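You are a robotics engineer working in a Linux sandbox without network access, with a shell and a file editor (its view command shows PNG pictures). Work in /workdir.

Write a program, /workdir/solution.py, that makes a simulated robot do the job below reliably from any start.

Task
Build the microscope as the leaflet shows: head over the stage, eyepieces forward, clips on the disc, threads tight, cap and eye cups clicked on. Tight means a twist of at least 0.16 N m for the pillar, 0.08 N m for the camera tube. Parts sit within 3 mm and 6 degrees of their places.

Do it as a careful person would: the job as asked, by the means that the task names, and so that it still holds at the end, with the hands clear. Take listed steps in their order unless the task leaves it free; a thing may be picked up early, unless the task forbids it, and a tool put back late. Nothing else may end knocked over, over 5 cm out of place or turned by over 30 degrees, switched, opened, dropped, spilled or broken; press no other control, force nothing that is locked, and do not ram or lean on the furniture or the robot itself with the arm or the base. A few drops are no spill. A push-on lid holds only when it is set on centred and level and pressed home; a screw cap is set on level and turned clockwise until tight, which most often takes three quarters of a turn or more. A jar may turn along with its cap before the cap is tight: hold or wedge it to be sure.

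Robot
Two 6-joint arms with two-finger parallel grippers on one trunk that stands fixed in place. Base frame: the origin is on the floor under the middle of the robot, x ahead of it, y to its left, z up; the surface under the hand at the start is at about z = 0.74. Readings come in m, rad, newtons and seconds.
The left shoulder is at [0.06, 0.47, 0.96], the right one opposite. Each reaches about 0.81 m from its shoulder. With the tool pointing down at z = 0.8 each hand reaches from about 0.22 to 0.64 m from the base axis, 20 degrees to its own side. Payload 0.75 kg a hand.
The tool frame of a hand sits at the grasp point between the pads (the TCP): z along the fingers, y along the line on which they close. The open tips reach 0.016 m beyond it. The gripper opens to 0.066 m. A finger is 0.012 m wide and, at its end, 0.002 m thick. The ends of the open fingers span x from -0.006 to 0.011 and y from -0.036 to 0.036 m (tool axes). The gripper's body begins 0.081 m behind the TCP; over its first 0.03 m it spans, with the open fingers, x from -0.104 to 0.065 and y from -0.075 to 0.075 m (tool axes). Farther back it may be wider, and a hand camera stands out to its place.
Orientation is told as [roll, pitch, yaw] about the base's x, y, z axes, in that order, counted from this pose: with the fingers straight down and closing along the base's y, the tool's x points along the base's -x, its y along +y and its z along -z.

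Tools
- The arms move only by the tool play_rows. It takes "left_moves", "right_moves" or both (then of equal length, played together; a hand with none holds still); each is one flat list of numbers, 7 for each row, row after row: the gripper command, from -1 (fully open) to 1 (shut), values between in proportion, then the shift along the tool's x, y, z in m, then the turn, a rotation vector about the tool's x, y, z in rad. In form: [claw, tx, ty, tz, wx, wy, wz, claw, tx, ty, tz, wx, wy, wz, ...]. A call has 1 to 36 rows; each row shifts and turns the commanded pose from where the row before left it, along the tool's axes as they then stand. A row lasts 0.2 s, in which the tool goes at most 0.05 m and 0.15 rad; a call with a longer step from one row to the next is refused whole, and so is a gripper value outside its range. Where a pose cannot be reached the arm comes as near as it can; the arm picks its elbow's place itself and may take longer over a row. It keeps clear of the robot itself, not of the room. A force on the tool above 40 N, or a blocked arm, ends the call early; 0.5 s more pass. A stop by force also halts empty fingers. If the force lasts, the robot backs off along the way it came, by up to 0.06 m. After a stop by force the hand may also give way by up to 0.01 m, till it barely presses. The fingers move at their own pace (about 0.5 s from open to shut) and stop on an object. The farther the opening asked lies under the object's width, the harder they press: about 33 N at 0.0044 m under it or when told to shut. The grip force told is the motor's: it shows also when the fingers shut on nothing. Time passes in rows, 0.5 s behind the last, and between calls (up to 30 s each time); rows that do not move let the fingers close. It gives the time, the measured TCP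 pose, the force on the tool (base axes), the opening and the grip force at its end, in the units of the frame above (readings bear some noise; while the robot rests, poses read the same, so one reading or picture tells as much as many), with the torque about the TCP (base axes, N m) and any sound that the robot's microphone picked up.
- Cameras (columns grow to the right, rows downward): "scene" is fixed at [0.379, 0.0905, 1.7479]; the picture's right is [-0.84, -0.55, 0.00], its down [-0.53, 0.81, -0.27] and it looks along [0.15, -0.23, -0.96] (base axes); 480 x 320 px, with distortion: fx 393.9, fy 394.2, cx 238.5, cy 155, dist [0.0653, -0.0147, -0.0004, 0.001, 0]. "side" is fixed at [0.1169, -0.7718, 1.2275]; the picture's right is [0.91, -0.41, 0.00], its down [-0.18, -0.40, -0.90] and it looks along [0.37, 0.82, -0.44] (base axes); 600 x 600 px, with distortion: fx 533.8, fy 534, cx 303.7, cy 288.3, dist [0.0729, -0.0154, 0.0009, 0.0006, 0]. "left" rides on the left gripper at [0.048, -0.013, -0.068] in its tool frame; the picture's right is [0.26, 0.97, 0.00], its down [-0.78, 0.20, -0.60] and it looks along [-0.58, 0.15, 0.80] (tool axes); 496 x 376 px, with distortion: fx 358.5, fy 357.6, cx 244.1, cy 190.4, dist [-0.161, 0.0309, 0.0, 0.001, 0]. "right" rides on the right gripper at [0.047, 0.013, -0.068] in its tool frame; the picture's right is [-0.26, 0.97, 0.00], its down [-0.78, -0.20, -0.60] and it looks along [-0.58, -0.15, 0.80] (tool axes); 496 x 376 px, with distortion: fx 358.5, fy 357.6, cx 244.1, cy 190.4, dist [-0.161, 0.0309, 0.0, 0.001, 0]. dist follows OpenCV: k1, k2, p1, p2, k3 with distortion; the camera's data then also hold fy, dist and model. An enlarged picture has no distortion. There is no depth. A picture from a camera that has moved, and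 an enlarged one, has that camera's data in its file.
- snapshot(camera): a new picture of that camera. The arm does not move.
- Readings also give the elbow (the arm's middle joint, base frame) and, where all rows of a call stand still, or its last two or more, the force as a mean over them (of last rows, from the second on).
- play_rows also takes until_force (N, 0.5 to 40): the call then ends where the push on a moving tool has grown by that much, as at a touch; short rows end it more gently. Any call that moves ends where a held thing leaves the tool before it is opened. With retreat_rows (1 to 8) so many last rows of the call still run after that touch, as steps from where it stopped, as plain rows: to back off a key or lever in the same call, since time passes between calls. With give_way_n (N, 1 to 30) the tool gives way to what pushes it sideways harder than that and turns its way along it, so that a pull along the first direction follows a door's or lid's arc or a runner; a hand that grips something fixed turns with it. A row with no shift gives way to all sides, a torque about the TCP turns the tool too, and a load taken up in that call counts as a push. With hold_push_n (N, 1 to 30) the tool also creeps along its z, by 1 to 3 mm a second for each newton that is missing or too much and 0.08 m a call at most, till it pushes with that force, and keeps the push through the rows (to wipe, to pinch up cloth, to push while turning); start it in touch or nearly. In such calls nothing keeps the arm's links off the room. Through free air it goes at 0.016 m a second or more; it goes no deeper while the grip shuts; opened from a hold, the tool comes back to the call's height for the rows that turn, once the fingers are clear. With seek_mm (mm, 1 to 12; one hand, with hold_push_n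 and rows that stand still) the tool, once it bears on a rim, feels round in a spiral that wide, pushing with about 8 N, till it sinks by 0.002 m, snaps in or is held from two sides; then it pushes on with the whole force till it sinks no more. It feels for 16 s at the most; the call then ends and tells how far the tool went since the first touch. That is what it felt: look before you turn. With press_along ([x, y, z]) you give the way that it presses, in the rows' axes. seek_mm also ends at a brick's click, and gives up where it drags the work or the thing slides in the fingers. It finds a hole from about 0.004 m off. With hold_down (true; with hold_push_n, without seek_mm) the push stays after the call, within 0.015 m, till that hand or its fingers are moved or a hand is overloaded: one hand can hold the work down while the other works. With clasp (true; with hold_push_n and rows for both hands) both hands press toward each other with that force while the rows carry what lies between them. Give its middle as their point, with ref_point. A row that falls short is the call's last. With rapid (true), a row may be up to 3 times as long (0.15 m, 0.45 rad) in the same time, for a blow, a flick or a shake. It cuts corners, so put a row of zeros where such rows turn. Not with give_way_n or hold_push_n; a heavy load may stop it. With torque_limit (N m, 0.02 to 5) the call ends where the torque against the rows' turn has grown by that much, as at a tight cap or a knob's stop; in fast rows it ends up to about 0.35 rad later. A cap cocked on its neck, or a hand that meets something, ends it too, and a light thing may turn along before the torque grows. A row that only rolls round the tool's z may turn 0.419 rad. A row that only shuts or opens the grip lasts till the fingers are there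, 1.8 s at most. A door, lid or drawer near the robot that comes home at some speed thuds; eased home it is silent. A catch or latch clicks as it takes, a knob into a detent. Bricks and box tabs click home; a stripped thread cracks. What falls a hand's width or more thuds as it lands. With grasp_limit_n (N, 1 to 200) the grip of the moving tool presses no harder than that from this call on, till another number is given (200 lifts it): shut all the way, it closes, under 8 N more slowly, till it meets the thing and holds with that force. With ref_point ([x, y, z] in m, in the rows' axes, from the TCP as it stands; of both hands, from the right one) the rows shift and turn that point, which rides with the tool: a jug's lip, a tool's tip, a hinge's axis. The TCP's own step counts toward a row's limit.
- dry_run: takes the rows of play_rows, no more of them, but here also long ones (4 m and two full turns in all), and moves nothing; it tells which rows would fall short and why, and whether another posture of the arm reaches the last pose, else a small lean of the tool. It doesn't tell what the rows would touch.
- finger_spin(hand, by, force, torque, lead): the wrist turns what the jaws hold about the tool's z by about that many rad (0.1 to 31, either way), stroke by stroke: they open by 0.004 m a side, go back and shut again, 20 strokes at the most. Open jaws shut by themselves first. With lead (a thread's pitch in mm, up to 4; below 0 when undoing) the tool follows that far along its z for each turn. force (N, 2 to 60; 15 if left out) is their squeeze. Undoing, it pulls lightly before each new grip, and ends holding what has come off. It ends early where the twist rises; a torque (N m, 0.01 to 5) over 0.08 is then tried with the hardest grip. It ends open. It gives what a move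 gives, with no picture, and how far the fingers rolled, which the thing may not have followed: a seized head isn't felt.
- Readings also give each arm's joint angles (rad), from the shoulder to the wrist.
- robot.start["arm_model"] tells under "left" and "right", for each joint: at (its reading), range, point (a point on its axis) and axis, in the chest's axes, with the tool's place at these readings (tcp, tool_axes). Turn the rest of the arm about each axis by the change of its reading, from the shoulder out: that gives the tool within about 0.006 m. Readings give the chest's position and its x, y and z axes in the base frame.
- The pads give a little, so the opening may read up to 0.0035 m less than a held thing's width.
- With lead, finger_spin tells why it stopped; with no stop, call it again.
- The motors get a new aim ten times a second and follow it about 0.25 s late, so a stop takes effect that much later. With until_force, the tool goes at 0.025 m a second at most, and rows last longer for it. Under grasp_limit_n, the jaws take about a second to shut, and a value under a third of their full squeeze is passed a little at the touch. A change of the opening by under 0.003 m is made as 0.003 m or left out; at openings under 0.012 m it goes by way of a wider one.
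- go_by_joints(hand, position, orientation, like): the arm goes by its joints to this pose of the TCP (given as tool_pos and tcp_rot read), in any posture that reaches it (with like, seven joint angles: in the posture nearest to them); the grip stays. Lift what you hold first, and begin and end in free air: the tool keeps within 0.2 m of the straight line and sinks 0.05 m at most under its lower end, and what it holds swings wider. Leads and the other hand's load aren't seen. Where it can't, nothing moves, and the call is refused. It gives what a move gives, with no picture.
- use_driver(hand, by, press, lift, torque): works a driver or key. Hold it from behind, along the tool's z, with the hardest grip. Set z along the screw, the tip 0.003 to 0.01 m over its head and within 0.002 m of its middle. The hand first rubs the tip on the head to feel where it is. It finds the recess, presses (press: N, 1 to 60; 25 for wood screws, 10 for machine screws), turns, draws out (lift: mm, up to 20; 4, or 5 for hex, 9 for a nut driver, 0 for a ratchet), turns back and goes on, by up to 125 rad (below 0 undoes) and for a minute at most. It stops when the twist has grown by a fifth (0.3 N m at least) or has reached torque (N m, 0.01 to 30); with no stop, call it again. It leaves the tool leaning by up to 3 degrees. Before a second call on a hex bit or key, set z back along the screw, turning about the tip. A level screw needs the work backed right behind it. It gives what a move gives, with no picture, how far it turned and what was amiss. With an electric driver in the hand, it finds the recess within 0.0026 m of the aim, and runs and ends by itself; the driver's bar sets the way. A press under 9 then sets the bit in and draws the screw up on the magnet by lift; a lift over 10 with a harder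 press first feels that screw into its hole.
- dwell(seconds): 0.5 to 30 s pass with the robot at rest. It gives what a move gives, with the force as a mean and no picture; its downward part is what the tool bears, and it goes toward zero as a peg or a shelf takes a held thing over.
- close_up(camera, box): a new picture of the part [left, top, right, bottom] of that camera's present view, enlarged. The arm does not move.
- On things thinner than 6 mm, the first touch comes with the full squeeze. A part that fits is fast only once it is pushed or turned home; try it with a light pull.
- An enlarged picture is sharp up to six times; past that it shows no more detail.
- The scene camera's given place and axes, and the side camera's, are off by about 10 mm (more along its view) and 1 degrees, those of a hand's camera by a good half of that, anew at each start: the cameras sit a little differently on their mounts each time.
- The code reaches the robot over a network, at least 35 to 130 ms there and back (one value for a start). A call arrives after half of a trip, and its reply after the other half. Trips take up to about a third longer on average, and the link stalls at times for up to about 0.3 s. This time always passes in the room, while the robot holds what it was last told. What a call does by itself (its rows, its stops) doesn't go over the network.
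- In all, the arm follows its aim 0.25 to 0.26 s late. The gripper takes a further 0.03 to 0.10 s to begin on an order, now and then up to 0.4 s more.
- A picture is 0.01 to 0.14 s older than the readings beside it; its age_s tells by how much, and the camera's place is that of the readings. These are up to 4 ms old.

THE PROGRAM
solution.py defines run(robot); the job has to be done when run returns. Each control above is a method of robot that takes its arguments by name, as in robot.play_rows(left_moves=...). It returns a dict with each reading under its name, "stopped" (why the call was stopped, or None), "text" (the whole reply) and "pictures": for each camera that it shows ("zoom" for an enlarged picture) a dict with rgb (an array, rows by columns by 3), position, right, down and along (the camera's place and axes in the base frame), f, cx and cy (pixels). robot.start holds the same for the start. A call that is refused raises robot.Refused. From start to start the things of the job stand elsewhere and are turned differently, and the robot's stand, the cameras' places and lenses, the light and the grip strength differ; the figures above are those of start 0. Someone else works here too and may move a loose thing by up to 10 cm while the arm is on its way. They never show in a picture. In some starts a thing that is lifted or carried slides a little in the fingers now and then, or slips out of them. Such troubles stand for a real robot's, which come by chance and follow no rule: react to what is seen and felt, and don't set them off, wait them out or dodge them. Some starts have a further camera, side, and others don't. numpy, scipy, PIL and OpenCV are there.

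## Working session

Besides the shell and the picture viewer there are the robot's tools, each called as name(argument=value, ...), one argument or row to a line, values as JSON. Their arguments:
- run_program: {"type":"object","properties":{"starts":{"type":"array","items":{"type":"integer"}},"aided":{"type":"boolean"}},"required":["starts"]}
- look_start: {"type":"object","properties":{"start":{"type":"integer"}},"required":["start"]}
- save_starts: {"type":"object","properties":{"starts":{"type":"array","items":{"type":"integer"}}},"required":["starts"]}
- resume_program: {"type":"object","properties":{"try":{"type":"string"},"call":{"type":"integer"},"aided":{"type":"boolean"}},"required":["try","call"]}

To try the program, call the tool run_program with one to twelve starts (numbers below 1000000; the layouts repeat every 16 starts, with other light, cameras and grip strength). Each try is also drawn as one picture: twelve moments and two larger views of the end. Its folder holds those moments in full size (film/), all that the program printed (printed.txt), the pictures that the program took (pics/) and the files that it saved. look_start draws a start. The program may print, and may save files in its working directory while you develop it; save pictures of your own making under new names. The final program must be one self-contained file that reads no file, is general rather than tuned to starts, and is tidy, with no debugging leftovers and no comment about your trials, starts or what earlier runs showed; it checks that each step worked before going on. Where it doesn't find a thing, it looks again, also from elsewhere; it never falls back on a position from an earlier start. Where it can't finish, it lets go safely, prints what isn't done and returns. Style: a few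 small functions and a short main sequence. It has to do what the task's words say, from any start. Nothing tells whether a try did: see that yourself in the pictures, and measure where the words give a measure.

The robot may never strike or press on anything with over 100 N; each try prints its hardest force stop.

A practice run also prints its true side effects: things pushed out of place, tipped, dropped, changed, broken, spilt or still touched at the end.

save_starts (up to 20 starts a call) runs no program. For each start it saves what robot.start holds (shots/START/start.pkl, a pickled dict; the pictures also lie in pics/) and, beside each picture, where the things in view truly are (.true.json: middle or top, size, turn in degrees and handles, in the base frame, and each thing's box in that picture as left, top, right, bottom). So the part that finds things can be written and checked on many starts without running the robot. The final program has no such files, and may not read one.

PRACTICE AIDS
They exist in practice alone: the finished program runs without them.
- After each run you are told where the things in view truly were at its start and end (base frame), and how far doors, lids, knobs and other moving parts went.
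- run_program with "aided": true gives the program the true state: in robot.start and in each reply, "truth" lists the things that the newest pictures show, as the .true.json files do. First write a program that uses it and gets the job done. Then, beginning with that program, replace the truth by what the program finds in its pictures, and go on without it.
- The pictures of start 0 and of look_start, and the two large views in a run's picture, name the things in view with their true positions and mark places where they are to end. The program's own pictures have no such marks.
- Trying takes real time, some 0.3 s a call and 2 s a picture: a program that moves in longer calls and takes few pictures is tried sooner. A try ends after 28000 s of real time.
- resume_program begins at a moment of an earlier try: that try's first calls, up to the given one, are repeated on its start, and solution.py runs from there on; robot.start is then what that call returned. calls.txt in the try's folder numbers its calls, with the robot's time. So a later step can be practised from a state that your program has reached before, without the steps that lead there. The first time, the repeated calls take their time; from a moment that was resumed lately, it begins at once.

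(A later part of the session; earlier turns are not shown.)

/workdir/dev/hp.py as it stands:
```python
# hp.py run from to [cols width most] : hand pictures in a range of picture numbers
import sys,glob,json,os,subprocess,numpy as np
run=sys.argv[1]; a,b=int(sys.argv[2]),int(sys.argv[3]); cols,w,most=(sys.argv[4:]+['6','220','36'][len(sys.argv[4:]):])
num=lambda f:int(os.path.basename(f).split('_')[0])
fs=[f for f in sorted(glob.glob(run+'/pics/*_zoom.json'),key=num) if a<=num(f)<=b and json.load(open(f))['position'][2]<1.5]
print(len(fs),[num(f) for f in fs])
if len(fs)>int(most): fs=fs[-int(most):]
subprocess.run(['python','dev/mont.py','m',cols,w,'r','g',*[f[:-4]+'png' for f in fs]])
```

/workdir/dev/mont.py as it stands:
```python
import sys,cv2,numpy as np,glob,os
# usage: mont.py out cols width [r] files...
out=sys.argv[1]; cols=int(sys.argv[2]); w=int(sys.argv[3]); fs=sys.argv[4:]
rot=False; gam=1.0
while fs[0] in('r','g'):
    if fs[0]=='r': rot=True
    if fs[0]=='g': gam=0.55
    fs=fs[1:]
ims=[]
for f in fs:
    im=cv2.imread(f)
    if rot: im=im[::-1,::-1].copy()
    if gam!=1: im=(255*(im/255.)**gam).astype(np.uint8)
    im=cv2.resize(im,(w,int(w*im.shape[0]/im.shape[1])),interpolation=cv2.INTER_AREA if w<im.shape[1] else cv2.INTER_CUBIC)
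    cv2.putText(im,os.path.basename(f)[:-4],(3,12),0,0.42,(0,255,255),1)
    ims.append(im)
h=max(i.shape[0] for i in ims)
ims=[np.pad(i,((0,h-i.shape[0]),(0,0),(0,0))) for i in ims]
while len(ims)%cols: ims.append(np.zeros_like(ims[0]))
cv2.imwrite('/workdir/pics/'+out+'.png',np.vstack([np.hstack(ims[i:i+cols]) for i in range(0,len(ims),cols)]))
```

run_program(
  starts=[77,82,83,84],
)

```text
start 77: the program ran to its end; ended at 2430 s after 1506 calls; force stops 0; side effects: none; picture: runs/062_start77/film.png
truly, at the start (base frame, m): microscope base middle [0.514, -0.059, 0.759], turned -91.0 degrees; stage disc middle [0.239, 0.054, 0.744], turned -94.0 degrees; stage clip middle [0.333, 0.083, 0.759], turned 175.0 degrees; stage clip middle [0.329, 0.037, 0.759], turned 175.0 degrees; stop collar middle [0.261, -0.069, 0.747], turned -98.0 degrees; focus arm middle [0.522, -0.216, 0.766], turned -75.0 degrees; microscope head middle [0.501, 0.11, 0.8], turned -92.0 degrees; eyepiece middle [0.339, -0.022, 0.765], turned -95.0 degrees; eyepiece middle [0.334, -0.082, 0.765], turned -95.0 degrees; microscope camera middle [0.664, -0.142, 0.767], turned -91.0 degrees; pillar middle [0.631, 0.097, 0.837], turned -104.0 degrees; pillar cap middle [0.248, -0.126, 0.748], turned -68.0 degrees; eye cup middle [0.255, -0.213, 0.748], turned -103.0 degrees; eye cup middle [0.378, -0.261, 0.748], turned -85.0 degrees; camera tube middle [0.351, -0.167, 0.762], turned -75.0 degrees; eyepiece rest middle [0.341, -0.002, 0.748], turned -95.0 degrees
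truly, at the end (base frame, m): microscope base middle [0.514, -0.059, 0.759], turned -91.0 degrees; stage disc middle [0.486, -0.059, 0.766], turned 130.0 degrees; stage clip middle [0.486, -0.099, 0.774], turned 90.0 degrees; stage clip middle [0.487, -0.019, 0.774], turned -93.0 degrees; stop collar middle [0.586, -0.061, 0.859], turned 154.0 degrees; focus arm middle [0.53, -0.059, 0.891], turned -92.0 degrees; microscope head middle [0.475, -0.058, 0.895], turned -91.0 degrees; eyepiece middle [0.441, -0.027, 0.949], turned -78.0 degrees; eyepiece middle [0.439, -0.087, 0.949], turned -147.0 degrees; microscope camera middle [0.5, -0.059, 0.978], turned -134.0 degrees; pillar middle [0.586, -0.061, 0.856], turned -106.0 degrees; pillar cap middle [0.586, -0.061, 0.946], turned -173.0 degrees; eye cup middle [0.429, -0.027, 0.969], turned 50.0 degrees; eye cup middle [0.427, -0.087, 0.969], turned -44.0 degrees; camera tube middle [0.501, -0.059, 0.949], turned 43.0 degrees; pot lid middle [0.475, 0.75, 0.744], turned -90.0 degrees
camera tube: the tube slipped out of the fingers
The microscope is built.

start 82: the program ran to its end; ended at 1506 s after 1030 calls; force stops 0; side effects: none; picture: runs/062_start82/film.png
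truly, at the start (base frame, m): microscope base middle [0.555, 0.049, 0.759], turned -87.0 degrees; stage disc middle [0.246, 0.183, 0.744], turned -77.0 degrees; stage clip middle [0.381, 0.217, 0.759], turned 164.0 degrees; stage clip middle [0.368, 0.173, 0.759], turned 164.0 degrees; stop collar middle [0.264, 0.054, 0.747], turned -88.0 degrees; focus arm middle [0.51, -0.115, 0.766], turned -99.0 degrees; microscope head middle [0.603, 0.208, 0.8], turned -77.0 degrees; eyepiece middle [0.367, 0.113, 0.765], turned -106.0 degrees; eyepiece middle [0.351, 0.055, 0.765], turned -106.0 degrees; microscope camera middle [0.659, -0.112, 0.767], turned -71.0 degrees; pillar middle [0.74, 0.156, 0.837], turned -89.0 degrees; pillar cap middle [0.372, -0.144, 0.748], turned -69.0 degrees; eye cup middle [0.251, -0.154, 0.748], turned -62.0 degrees; eye cup middle [0.313, -0.092, 0.748], turned -84.0 degrees; camera tube middle [0.321, -0.028, 0.762], turned -119.0 degrees; eyepiece rest middle [0.373, 0.132, 0.748], turned -106.0 degrees
truly, at the end (base frame, m): microscope base middle [0.558, 0.055, 0.759], turned -83.0 degrees; stage disc middle [0.53, 0.051, 0.766], turned 111.0 degrees; stage clip middle [0.535, 0.012, 0.774], turned 97.0 degrees; stage clip middle [0.525, 0.091, 0.774], turned -86.0 degrees; stop collar middle [0.63, 0.063, 0.859], turned 13.0 degrees; focus arm middle [0.575, 0.076, 0.891], turned -103.0 degrees; microscope head middle [0.524, 0.093, 0.895], turned -129.0 degrees; eyepiece middle [0.368, 0.112, 0.765], turned -107.0 degrees; eyepiece middle [0.351, 0.054, 0.765], turned -107.0 degrees; microscope camera middle [0.659, -0.112, 0.767], turned -71.0 degrees; pillar middle [0.629, 0.063, 0.856], turned -97.0 degrees; pillar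 cap middle [0.629, 0.063, 0.946], turned -3.0 degrees; eye cup middle [0.251, -0.154, 0.748], turned -62.0 degrees; eye cup middle [0.313, -0.092, 0.748], turned -84.0 degrees; camera tube middle [0.321, -0.028, 0.762], turned -119.0 degrees; main camera middle [0.508, 0.726, 0.754], turned -90.0 degrees
head: a place is out of the left arm's reach
head: a place is out of the left arm's reach
head: a place is out of the left arm's reach
head: a place is out of the left arm's reach
head: a place is out of the left arm's reach
head: a place is out of the left arm's reach
Not finished: gave up at the head. Only these steps are done: stage disc, left stage clip, right stage clip, pillar, stop collar, focus arm, pillar cap.

start 83: the program ran to its end; ended at 1976 s after 1408 calls; force stops 0; side effects: none; picture: runs/062_start83/film.png
truly, at the start (base frame, m): microscope base middle [0.508, -0.062, 0.759], turned -101.0 degrees; stage disc middle [0.287, 0.139, 0.744], turned -108.0 degrees; stage clip middle [0.328, 0.02, 0.759], turned 177.0 degrees; stage clip middle [0.326, -0.026, 0.759], turned 177.0 degrees; stop collar middle [0.26, -0.063, 0.747], turned -106.0 degrees; focus arm middle [0.534, -0.22, 0.766], turned -100.0 degrees; microscope head middle [0.537, 0.109, 0.8], turned -91.0 degrees; eyepiece middle [0.338, -0.085, 0.765], turned -93.0 degrees; eyepiece middle [0.335, -0.145, 0.765], turned -93.0 degrees; microscope camera middle [0.7, -0.177, 0.767], turned -55.0 degrees; pillar middle [0.717, 0.062, 0.837], turned -106.0 degrees; pillar cap middle [0.234, -0.138, 0.748], turned -85.0 degrees; eye cup middle [0.237, -0.234, 0.748], turned -80.0 degrees; eye cup middle [0.295, -0.246, 0.748], turned -91.0 degrees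; camera tube middle [0.408, -0.259, 0.762], turned -84.0 degrees; eyepiece rest middle [0.34, -0.065, 0.748], turned -93.0 degrees
truly, at the end (base frame, m): microscope base middle [0.506, -0.064, 0.759], turned -103.0 degrees; stage disc middle [0.478, -0.058, 0.766], turned 151.0 degrees; stage clip middle [0.47, -0.097, 0.774], turned 78.0 degrees; stage clip middle [0.487, -0.019, 0.774], turned -103.0 degrees; stop collar middle [0.576, -0.08, 0.859], turned 130.0 degrees; focus arm middle [0.521, -0.068, 0.891], turned -103.0 degrees; microscope head middle [0.467, -0.055, 0.895], turned -103.0 degrees; eyepiece middle [0.44, -0.019, 0.949], turned -30.0 degrees; eyepiece middle [0.427, -0.077, 0.949], turned -91.0 degrees; microscope camera middle [0.492, -0.062, 0.978], turned -83.0 degrees; pillar middle [0.576, -0.08, 0.856], turned 92.0 degrees; pillar cap middle [0.576, -0.08, 0.946], turned 143.0 degrees; eye cup middle [0.415, -0.074, 0.969], turned -163.0 degrees; eye cup middle [0.429, -0.016, 0.969], turned 77.0 degrees; camera tube middle [0.493, -0.062, 0.949], turned 172.0 degrees; pot lid middle [0.475, 0.75, 0.744], turned -90.0 degrees
The microscope is built.

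start 84: the program ran to its end; ended at 2308 s after 1506 calls; force stops 0; side effects: none; picture: runs/062_start84/film.png
truly, at the start (base frame, m): microscope base middle [0.507, -0.052, 0.759], turned -94.0 degrees; stage disc middle [0.266, 0.066, 0.744], turned -88.0 degrees; stage clip middle [0.339, 0.054, 0.759], turned 174.0 degrees; stage clip middle [0.335, 0.008, 0.759], turned 174.0 degrees; stop collar middle [0.266, -0.06, 0.747], turned -91.0 degrees; focus arm middle [0.532, -0.208, 0.766], turned -76.0 degrees; microscope head middle [0.523, 0.112, 0.8], turned -93.0 degrees; eyepiece middle [0.345, -0.051, 0.765], turned -96.0 degrees; eyepiece middle [0.339, -0.111, 0.765], turned -96.0 degrees; microscope camera middle [0.656, -0.223, 0.767], turned -93.0 degrees; pillar middle [0.661, 0.095, 0.837], turned -53.0 degrees; pillar cap middle [0.359, -0.184, 0.748], turned -83.0 degrees; eye cup middle [0.239, -0.165, 0.748], turned -67.0 degrees; eye cup middle [0.253, -0.246, 0.748], turned -98.0 degrees; camera tube middle [0.367, -0.259, 0.762], turned -97.0 degrees; eyepiece rest middle [0.347, -0.031, 0.748], turned -96.0 degrees
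truly, at the end (base frame, m): microscope base middle [0.506, -0.052, 0.759], turned -95.0 degrees; stage disc middle [0.478, -0.05, 0.766], turned -139.0 degrees; stage clip middle [0.475, -0.09, 0.774], turned 85.0 degrees; stage clip middle [0.481, -0.01, 0.774], turned -94.0 degrees; stop collar middle [0.578, -0.058, 0.859], turned 164.0 degrees; focus arm middle [0.522, -0.054, 0.891], turned -95.0 degrees; microscope head middle [0.467, -0.049, 0.896], turned -95.0 degrees; eyepiece middle [0.435, -0.017, 0.949], turned -39.0 degrees; eyepiece middle [0.43, -0.076, 0.949], turned -4.0 degrees; microscope camera middle [0.492, -0.052, 0.979], turned -68.0 degrees; pillar middle [0.578, -0.058, 0.856], turned -58.0 degrees; pillar cap middle [0.578, -0.058, 0.946], turned 137.0 degrees; eye cup middle [0.418, -0.075, 0.969], turned -120.0 degrees; eye cup middle [0.423, -0.016, 0.969], turned 162.0 degrees; camera tube middle [0.493, -0.052, 0.95], turned -147.0 degrees; pot lid middle [0.475, 0.75, 0.744], turned -90.0 degrees
right eye cup: the cup does not hang right in the hand
The microscope is built.
```

```bash
cd /workdir; python dev/hp.py runs/062_start82 800 1100 6 260 30; tail -75 runs/062_start82/calls.txt | awk '{printf "%s %s %s | ",$1,$2,$4}'
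```

```text
32 [800, 803, 826, 828, 840, 843, 848, 871, 886, 889, 891, 910, 916, 945, 947, 950, 952, 970, 974, 976, 994, 999, 1001, 1018, 1022, 1024, 1043, 1046, 1048, 1065, 1069, 1071]
956 1363.3 play_rows | 957 1365.6 play_rows | 958 1373.8 play_rows | 959 1374.8 play_rows | 960 1375.7 go_by_joints | 961 1380.9 play_rows | 962 1381.0 close_up | 963 1383.1 play_rows | 964 1391.6 play_rows | 965 1394.6 play_rows | 966 1394.7 close_up | 967 1396.8 play_rows | 968 1396.9 close_up | 969 1398.1 play_rows | 970 1398.9 play_rows | 971 1399.7 play_rows | 972 1400.5 play_rows | 973 1401.3 play_rows | 974 1402.1 play_rows | 975 1402.9 play_rows | 976 1403.7 play_rows | 977 1404.6 play_rows | 978 1405.4 play_rows | 979 1407.4 play_rows | 980 1409.5 play_rows | 981 1411.7 play_rows | 982 1419.7 play_rows | 983 1420.5 play_rows | 984 1421.3 go_by_joints | 985 1426.9 play_rows | 986 1427.0 close_up | 987 1429.2 play_rows | 988 1436.4 play_rows | 989 1436.5 close_up | 990 1438.5 play_rows | 991 1438.6 close_up | 992 1439.8 play_rows | 993 1440.6 play_rows | 994 1441.4 play_rows | 995 1442.2 play_rows | 996 1443.0 play_rows | 997 1443.8 play_rows | 998 1444.6 play_rows | 999 1445.4 play_rows | 1000 1446.2 play_rows | 1001 1448.2 play_rows | 1002 1450.3 play_rows | 1003 1452.5 play_rows | 1004 1460.7 play_rows | 1005 1461.9 play_rows | 1006 1462.7 go_by_joints | 1007 1467.9 play_rows | 1008 1468.0 close_up | 1009 1470.1 play_rows | 1010 1478.2 play_rows | 1011 1479.1 play_rows | 1012 1479.2 close_up | 1013 1481.2 play_rows | 1014 1481.3 close_up | 1015 1482.4 play_rows | 1016 1483.3 play_rows | 1017 1484.1 play_rows | 1018 1484.9 play_rows | 1019 1485.7 play_rows | 1020 1486.5 play_rows | 1021 1487.3 play_rows | 1022 1488.1 play_rows | 1023 1489.0 play_rows | 1024 1489.8 play_rows | 1025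 1491.8 play_rows | 1026 1493.8 play_rows | 1027 1496.0 play_rows | 1028 1504.0 play_rows | 1029 1505.0 play_rows | 1030 1505.9 go_by_joints | 
```

View /workdir/pics/m.png

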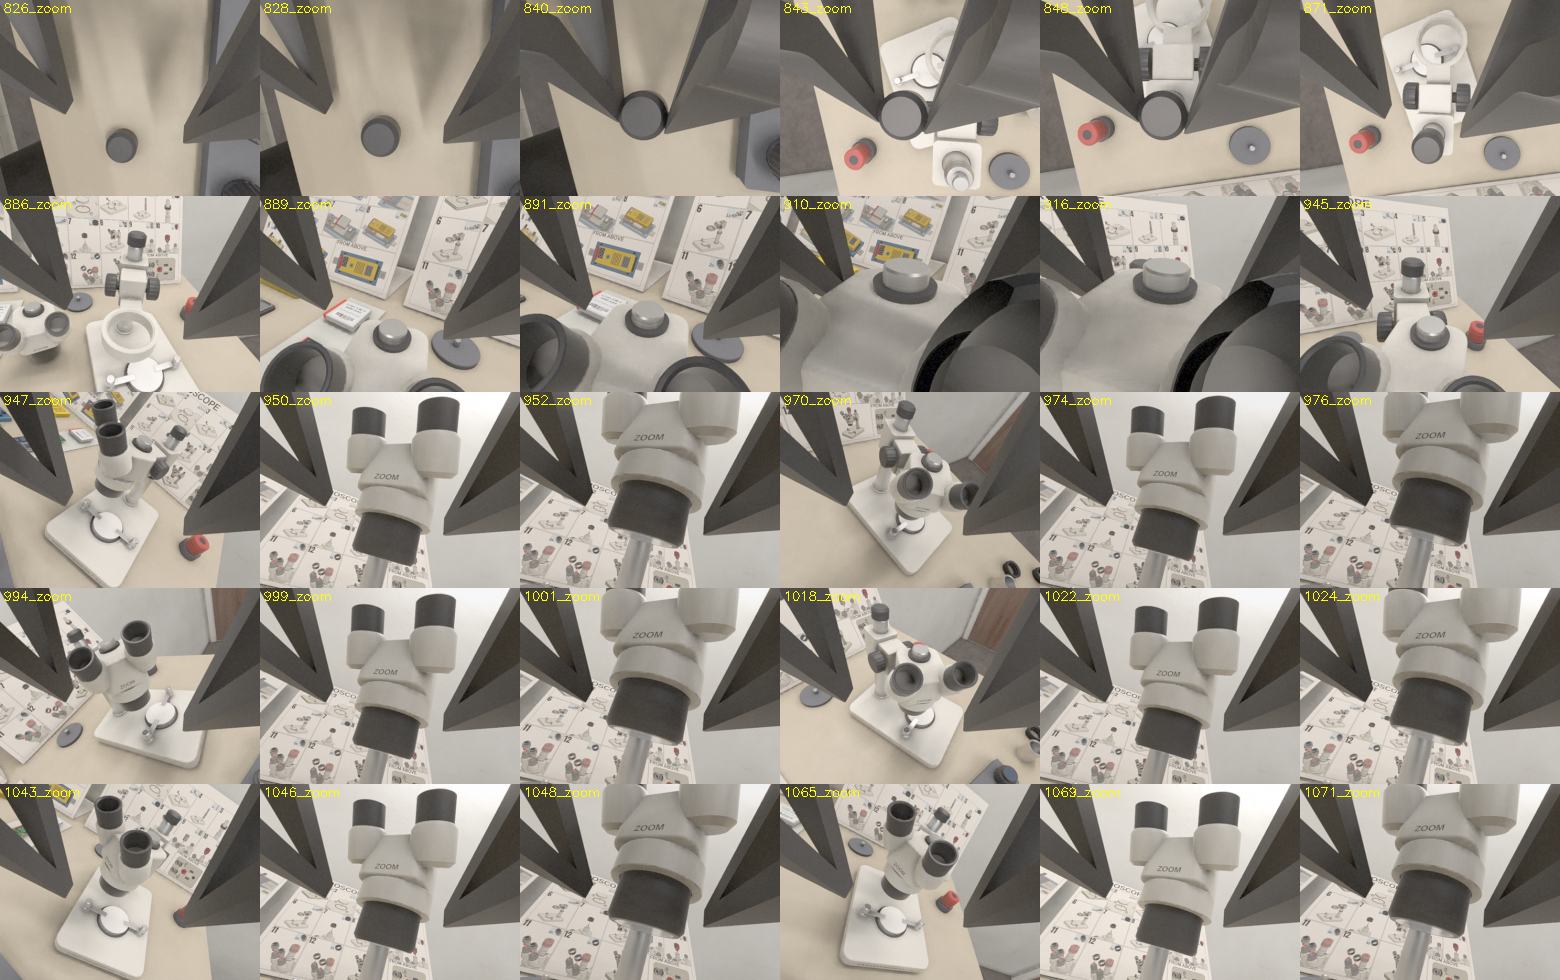

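```bash
cd /workdir && ls src && wc -l src/*.py && cat src/i_build.py
```

```text
a_kin.py
b_shapes.py
c_vision.py
d_arm.py
e_room.py
f_calib.py
g_survey.py
h_handle.py
i_build.py
j_main.py
   108 src/a_kin.py
   136 src/b_shapes.py
   157 src/c_vision.py
   258 src/d_arm.py
   211 src/e_room.py
    74 src/f_calib.py
   220 src/g_survey.py
   410 src/h_handle.py
   278 src/i_build.py
   137 src/j_main.py
  1989 total


# ---------------------------------------------------------------- the steps of the leaflet

THREAD_ANGLE, STROKE_SLACK = 5.8 * np.pi, 0.12


class Step:
    """A part's seat on its target (mm), how deep it goes in, by how much it may seem to stay short, and the push that it may take."""

    def __init__(self, name, kind, target, seat, depth, short, force, swings=False, clicks=False, thread=0):
        self.name, self.kind, self.target, self.seat = name, kind, target, in_metres(seat)
        self.depth, self.short, self.thread = depth / 1000, short / 1000, thread / 1000
        self.force, self.swings, self.clicks = force, swings, clicks
        self.spread = [0.003, 0.003, 0.002] + ([0.004, 0.004, 0.01] if target.kind in ("base", "pillar") else [0.02, 0.02, 0.03])
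        self.thing, self.way, self.entry, self.done, self.twists, self.turned = None, None, None, False, [], 0.0

    def place(self):
        return self.target.T @ self.seat


def leaflet(room):
    """The steps in their order; the focus arm is left swung toward the hand that has to bring the heavy head."""
    base, pillar, arm, head, tube = map(room.one, ("base", "pillar", "arm", "head", "tube"))
    yield Step("stage disc", "disc", base, at(-28, 0, 22), 1, 4.5, 0)
    for name, side in (("left", 1), ("right", -1)):
        yield Step(name + " stage clip", "clip", base, at(-28, 56 * side, 23, (0, 0, -90 * side)), 8, 3, 5)
    yield Step("pillar", "pillar", base, at(72, 0, 27), 12, 2.5, 5, thread=5)
    yield Step("stop collar", "collar", pillar, at(z=85), 86, 5, 6)
    toward_hand = -20 * np.sign(room.nearest_first(base)[0].shoulder[1])
    yield Step("focus arm", "arm", pillar, at(z=99, turn=(0, 0, toward_hand)), 72, 4, 11, swings=True)
    yield Step("pillar cap", "cap", pillar, at(z=171), 7, 4.3, 5, clicks=True)
    yield Step("head", "head", arm, at(-100, 0, -28), 46, 4, 10, swings=True)
    yield Step("camera tube", "tube", head, at(15.3, 0, 91.1), 8.5, 1, 4, thread=3)
    yield Step("camera", "camera", tube, at(z=26), 18, 3, 8)
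    for name, side in (("left", 1), ("right", -1)):
        yield Step(name + " eyepiece", "eyepiece", head, ocular(side) @ at(z=-19), 19, 3, 8)
    for name, eyepiece in zip(("left", "right"), [thing for thing in head.riders if thing.kind == "eyepiece"]):
        yield Step(name + " eye cup", "cup", eyepiece, at(z=35), 8, 4.3, 5, clicks=True)


def find_target(room, arm, step, view):
    if locate(room, arm, step.target, view, step.spread, 0.008) < 0.3:
        raise Trouble(f"the {step.target.kind} is not where it was")


def fetch(room, step):
    """Takes a part for this step, by way of a spot on the table where need be; gives the arm and the seat as it is to be entered."""
    thing, seat = step.thing, step.place()
    poses = [seat @ yawed((0, 0, 0), a) for a in np.radians(range(-48, 49, 8))] if step.swings else spins(seat, thing.kind in ROUND)
    goal = Station(room, thing, poses, (step.depth + 0.028) * seat[:3, 2], [step.target], swing=seat if step.kind == "arm" else None)
    for _ in range(6):
        if thing.lost:
            find_all(room, thing)
        if thing.kind == "head" and thing.upright:
            drag_near(room, thing)
        way, station = plan(room, thing, goal)
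        room.park(room.other(way.arm))
        if station is goal and (heavy(thing) or thing.tries > 1):
            find_target(room, way.arm, step, go_and_look(room, way.arm, step.target))
        pick(room, way, thing)
        if station is goal:
            spin = inv(seat) @ goal.rate(way)[1]
            way.arm.hold = way.arm.hold @ (np.eye(4) if step.swings else inv(spin))
            return way.arm, step.seat @ (spin if step.swings else np.eye(4))
        set_down(room, way.arm, station.rate(way)[1])
    raise Trouble(f"no hand can bring the {thing.kind} to its place")


def steeper(direction):
    """A slanted push is made more upright, lest it turn the head."""
    return (direction - UP) / np.linalg.norm(direction - UP)


def enter(room, arm, step):
    """Brings the held part in line with its seat, by sight, and lowers it till it is held up."""
    target, seat, top = step.target, step.entry, step.depth
    goal = lambda rise: target.T @ seat @ frame(rise * UP) @ inv(arm.hold)
    sight = None if step.kind == "head" else best_sight(room, arm, goal(top + 0.01), target, put(top * UP, target.T @ seat))
    if sight is None and not heavy(step.thing) and step.thing.tries < 2:
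        raise Trouble(f"the {target.kind} cannot be seen past the {step.kind}")
    if sight is not None:
        room.travel(arm, sight, 0.02)
        view = arm.look()
        check_hold(room, arm, view)
        find_target(room, arm, step, view)
    axis = (target.T @ seat)[:3, 2]
    height = lambda: (arm.pose() - goal(0))[:3, 3] @ axis
    come_down(room, arm, goal(top), -axis, 0.015)
    for tries in range(5):
        arm.feed(goal(top), arm.hold[:3, 3], 0.007)
        if step.kind == "cup":
            arm.shut(40)
        view = arm.look()
        if not check_hold(room, arm, view):
            raise arm.loss() if arm.gap < 0.003 else Trouble(f"the {step.kind} does not hang right in the hand")
        locate(room, arm, target, view, np.minimum(step.spread, [0.001] * 3 + [0.003] * 2 + [0.005]), 0.002)
        miss, heard = arm.feed(goal(top), arm.hold[:3, 3]), arm.sounds
        if np.linalg.norm(np.cross(miss, axis)) < 0.0012 + 0.0002 * tries:
            left = height() - step.thread
            if step.force:
                arm.drive(-axis, left + 0.001 + step.thread - 0.002 * step.clicks, step.force, goal(0), left - step.short)
            if arm.sounds > heard or height() - step.thread < step.short:
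                if step.clicks and arm.sounds == heard:
                    arm.drive(steeper(-axis), height() + 0.004, 26)
                step.done = arm.sounds > heard
                return
            arm.line(shifted(arm.pose(), (top - height()) * axis), pace=0.005)
        arm.run_up(goal(top), -axis, 0.015)
    raise Trouble(f"the {step.kind} does not go in")


def swing(arm, final):
    """Turns the held part about its seat."""
    T = arm.pose() @ arm.hold
    turn = twist(np.eye(4), inv(T) @ final) * [1, 1, 0, 1, 1, 1]
    arm.line(*[moved(T, turn * share) @ inv(arm.hold) for share in np.linspace(0, 1, 8)[1:]])


def offset(room, arm, step):
    """Looks at the part on its target, from elsewhere if the fingers may hide it; gives its shift and turn from the seat."""
    thing, (_, _, left, _, _, turn) = step.thing, twist(np.eye(4), inv(step.place()) @ step.thing.T)
    spun = [step.place() @ yawed((0, 0, 0), a) for a in np.radians(range(-60, 61, 6)) if thing.kind == "clip"]
    for elsewhere in (thing.kind == "clip", True):
        view = go_and_look(room, arm, thing) if elsewhere else arm.look()
        locate(room, arm, step.target, view, np.minimum(step.spread, 0.002 + 0.01 * (np.arange(6) > 2)), 0.004)
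        thing.T, *guesses = [step.place() @ yawed(rise * UP, turn) for rise in (np.clip(left, 0, step.depth), *np.linspace(0, step.depth, 4))]
        if locate(room, arm, thing, view, [0.0015, 0.0015, 0.003, 0.03, 0.03, 0.1], 0.004, guesses + spun) > 0.35:
            return twist(np.eye(4), inv(step.place()) @ thing.T)
    thing.lost = not thing.fitted
    raise Trouble(f"the {step.kind} is not on its seat")


def press(room, step):
    """Pushes a part home with the shut fingertips."""
    thing, options = step.thing, []
    top, gap = thing.mesh.v[:, 2].max() * UP, 0.026 if thing.kind == "cup" else 0.002
    tilts = np.radians((0, 5) if thing.kind == "cup" else range(0, 60, 10))
    for arm, tilt, heading, roll in itertools.product(room.arms, tilts, ANY_WAY, (0, np.pi)):
        touch = tool(top, heading, tilt, roll) @ frame([-0.005 * np.cos(roll) * (tilt > 0.1), 0, -0.016])
        postures = [arm.joints(thing.T @ frame(rise * UP) @ touch) for rise in (-0.008, 0.03)]
        if max(map(strain, postures)) < 5:
            options.append((max(map(strain, postures)) + (tilt + 0.63 * np.cos(roll)) ** 2 + tilt ** 2, arm, touch, postures))
    for _, arm, touch, postures in sorted(options, key=lambda option: option[0]):
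        if min(room.clearance(arm, q, gap, room.but(thing, step.target)) for q in postures) > 0.006:
            break
    else:
        raise Trouble(f"no hand can press the {thing.kind}")
    room.park(room.other(arm))
    arm.open(gap)
    room.travel(arm, postures[1], 0.02)
    locate(room, arm, thing, arm.look(), [0.003] * 3 + [0.01, 0.01, 1e-4], 0.008)
    axis, heard = thing.T[:3, 2], arm.sounds
    arm.run_up(thing.T @ touch, -axis, 0.012)
    arm.feed(thing.T @ touch, 0.016 * UP, 0.001)
    arm.drive(steeper(-axis), 0.025, 30)
    arm.line(shifted(arm.pose(), 0.03 * axis), pace=0.008)
    arm.open()
    arm.line(arm.pose() @ frame(-0.02 * UP))
    if arm.sounds == heard and offset(room, arm, step)[2] > 0.0015:
        raise Trouble(f"the {thing.kind} does not click")


def stroke(room, thing, arms):
    """The hand, the grasp and the clockwise run of headings with which an upright part is best turned."""
    grip, options = TWISTS[thing.kind], []
    for arm, point, tilt, roll in itertools.product(arms, grip.points, grip.tilts, (0, np.pi)):
        grasp, run = tool(point, 0, tilt, roll) @ frame(-0.008 * UP), []
        for a in np.arctan2(*(thing.T[:3, 3] - arm.shoulder)[1::-1]) + np.radians(range(120, -121, -8)):
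            postures = [arm.joints(yawed(thing.T[:3, 3], a) @ grasp @ frame(-back * UP)) for back in (0, 0.06)]
            if max(map(strain, postures)) > 4 or min(room.clearance(arm, q, grip.opening, spared=[thing, thing.parent], alone=len(arms) > 1)
                                                     for q in postures) < 0.004:
                run = []
                continue
            run = (run[-8:] if run and abs(postures[0] - run[-1][1]).max() < 0.45 else []) + [(a, postures[0])]
            options.append((len(run) + 2 * tilt - 0.5 * max(strain(q) for _, q in run), arm, grasp, [a for a, _ in run]))
    options = [option for option in options if len(option[3]) >= (2 if thing.kind == "head" else 4)]
    if not options:
        raise Trouble(f"no hand can turn the {thing.kind}")
    return max(options, key=lambda option: option[0])[1:]


def reach_round(room, arm, thing, grasp, heading):
    """Puts the open fingers round a fitted part; what the part stands on is the better guide where the camera can see it."""
    marks = [thing] if thing.kind == "head" or thing.kind == "pillar" and grasp[2, 0] < 0 else [thing.parent, thing]
    spread = [0.004, 0.004, 0.002] + ([0.004, 0.004, 0.02] if thing.kind == "pillar" else [0.02, 0.02, 0.06])
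    reach_for(room, arm, thing, inv(thing.T) @ yawed(thing.T[:3, 3], heading) @ grasp, TWISTS[thing.kind], marks, spread)


def screw(room, step, arms):
    """Turns a part down the whole of its thread, stroke by stroke, till the twist has risen and the fingers slip on it."""
    thing, grip = step.thing, TWISTS[step.kind]
    arm, grasp, run = stroke(room, thing, arms)
    hand, middle = lambda a: yawed(thing.T[:3, 3], a) @ grasp, len(run) // 2
    if len(arms) > 1:
        room.park(room.other(arm))
    reach_round(room, arm, thing, grasp, run[middle])
    twists, tight, most = step.twists, False, step.turned + 1.6 * THREAD_ANGLE
    while not tight and step.turned < most:
        arm.line(*map(hand, run[middle::-1]), pace=0.03)
        close_on(arm, thing, grip)
        arm.line(*map(hand, run[1:]), pace=0.03)
        twists.append((arm.torque + np.cross((arm.pose() - thing.T)[:3, 3], arm.force))[2])
        step.turned += run[0] - run[-1] - STROKE_SLACK
        tight = step.turned > THREAD_ANGLE and min(twists[-2:]) > np.percentile(twists, 30) + 0.09
        arm.open(grip.opening)
        arm.line(*map(hand, run[:middle - 1:-1]), pace=0.03)
        nudged = [shifted(step.target.T, 0.006 * rot(a * UP)[0]) for a in ANY_WAY[::4]]
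        if locate(room, arm, step.target, arm.look(), [0.003, 0.003, 0.0006, 0.003, 0.003, 0.045], 0.004, nudged) < 0.42:
            break
    let_go(arm)
    thing.T = step.place()
    if not tight:
        raise Trouble(f"the {step.kind} did not get tight")
    return arm


def screw_on_head(room, step):
    """Screws with the nearer hand while the other one keeps the head from turning along."""
    head = step.target
    turner, holder = room.nearest_first(head)
    room.park(turner)
    _, grasp, run = stroke(room, head, [holder])
    reach_round(room, holder, head, grasp, np.median(run))
    close_on(holder, head, TWISTS["head"])
    room.park(screw(room, step, [turner]))
    let_go(holder)
    return holder


def turn_head(room, arm, swivel, turn):
    """Swivels the head round the pillar by one angle and, as far as one stroke goes, turns it about its own axis by another."""
    head, pivot, across = room.one("head"), room.one("pillar").T[:3, 3], room.one("base").T[:3, 1]
    _, grasp, run = stroke(room, head, [arm])
    turn = np.clip(turn, run[-1] - run[0], run[0] - run[-1])
    reach_round(room, arm, head, grasp, np.median(run) - turn / 2)
    close_on(arm, head, TWISTS["head"])
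    hold = inv(arm.pose()) @ shifted(head.T, arm.pose()[:3, 1] * ((arm.pose() - head.T)[:3, 3] @ arm.pose()[:3, 1]))
    path = [frame(pivot + rot(share * swivel * UP) @ (head.T[:3, 3] - pivot), rot(share * turn * UP) @ head.T[:3, :3]) @ inv(hold)
            for share in (0.25, 0.5, 0.75, 1)]
    arm.line(*path, pace=0.005)
    aim = path[-1]
    for _ in range(5):
        lag = (path[-1] - arm.pose())[:3, 3] @ across
        if abs(lag) < 0.0004:
            break
        aim = shifted(aim, 0.8 * lag * across)
        arm.line(aim)
    head.move_to(arm.pose() @ hold)
    let_go(arm)


def find_head(room, arm):
    """Looks at the base and the head, and searches for the head wherever it may have swivelled and turned to."""
    base, pillar, head = map(room.one, ("base", "pillar", "head"))
    view, spread = go_and_look(room, arm, head, base), [0.003, 0.006, 0.002, 0.02, 0.02, 0.1]
    if locate(room, arm, base, view, [0.004, 0.004, 0.002, 0.004, 0.004, 0.02]) < 0.4:
        raise Trouble("the base is not where it was")
    if locate(room, arm, head, view, spread) < 0.52:
        swung = [frame(put(rot(swivel * UP) @ [-0.1, 0, 0.068], frame(pillar.T[:3, 3], base.T[:3, :3])), base.T[:3, :3] @ rot(turn * UP))
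                 for swivel in np.radians(range(-32, 33, 8)) for turn in np.radians(range(-36, 37, 12))]
        if locate(room, arm, head, view, spread, 0.012, swung) < 0.4:
            raise Trouble("the head is not where it was")


def straighten(room, slack):
    """Turns the head and the focus arm till the head stands over the stage with its eyepieces forward."""
    base, bracket, head = map(room.one, ("base", "arm", "head"))
    arm = room.nearest_first(head)[0]
    for tries in range(7):
        find_head(room, arm)
        _, aside, *_, turn = twist(np.eye(4), inv(base.T) @ head.T)
        swivel = np.arcsin(np.clip(aside / 0.1, -1, 1))
        bracket.T = frame(bracket.T[:3, 3], base.T[:3, :3] @ rot(-swivel * UP))
        if abs(aside) < slack * (0.0008 + 0.0002 * tries) and abs(turn) < slack * (0.018 + 0.004 * tries):
            return
        turn_head(room, arm, swivel, -turn)
    raise Trouble("the head does not stay over the stage")
```

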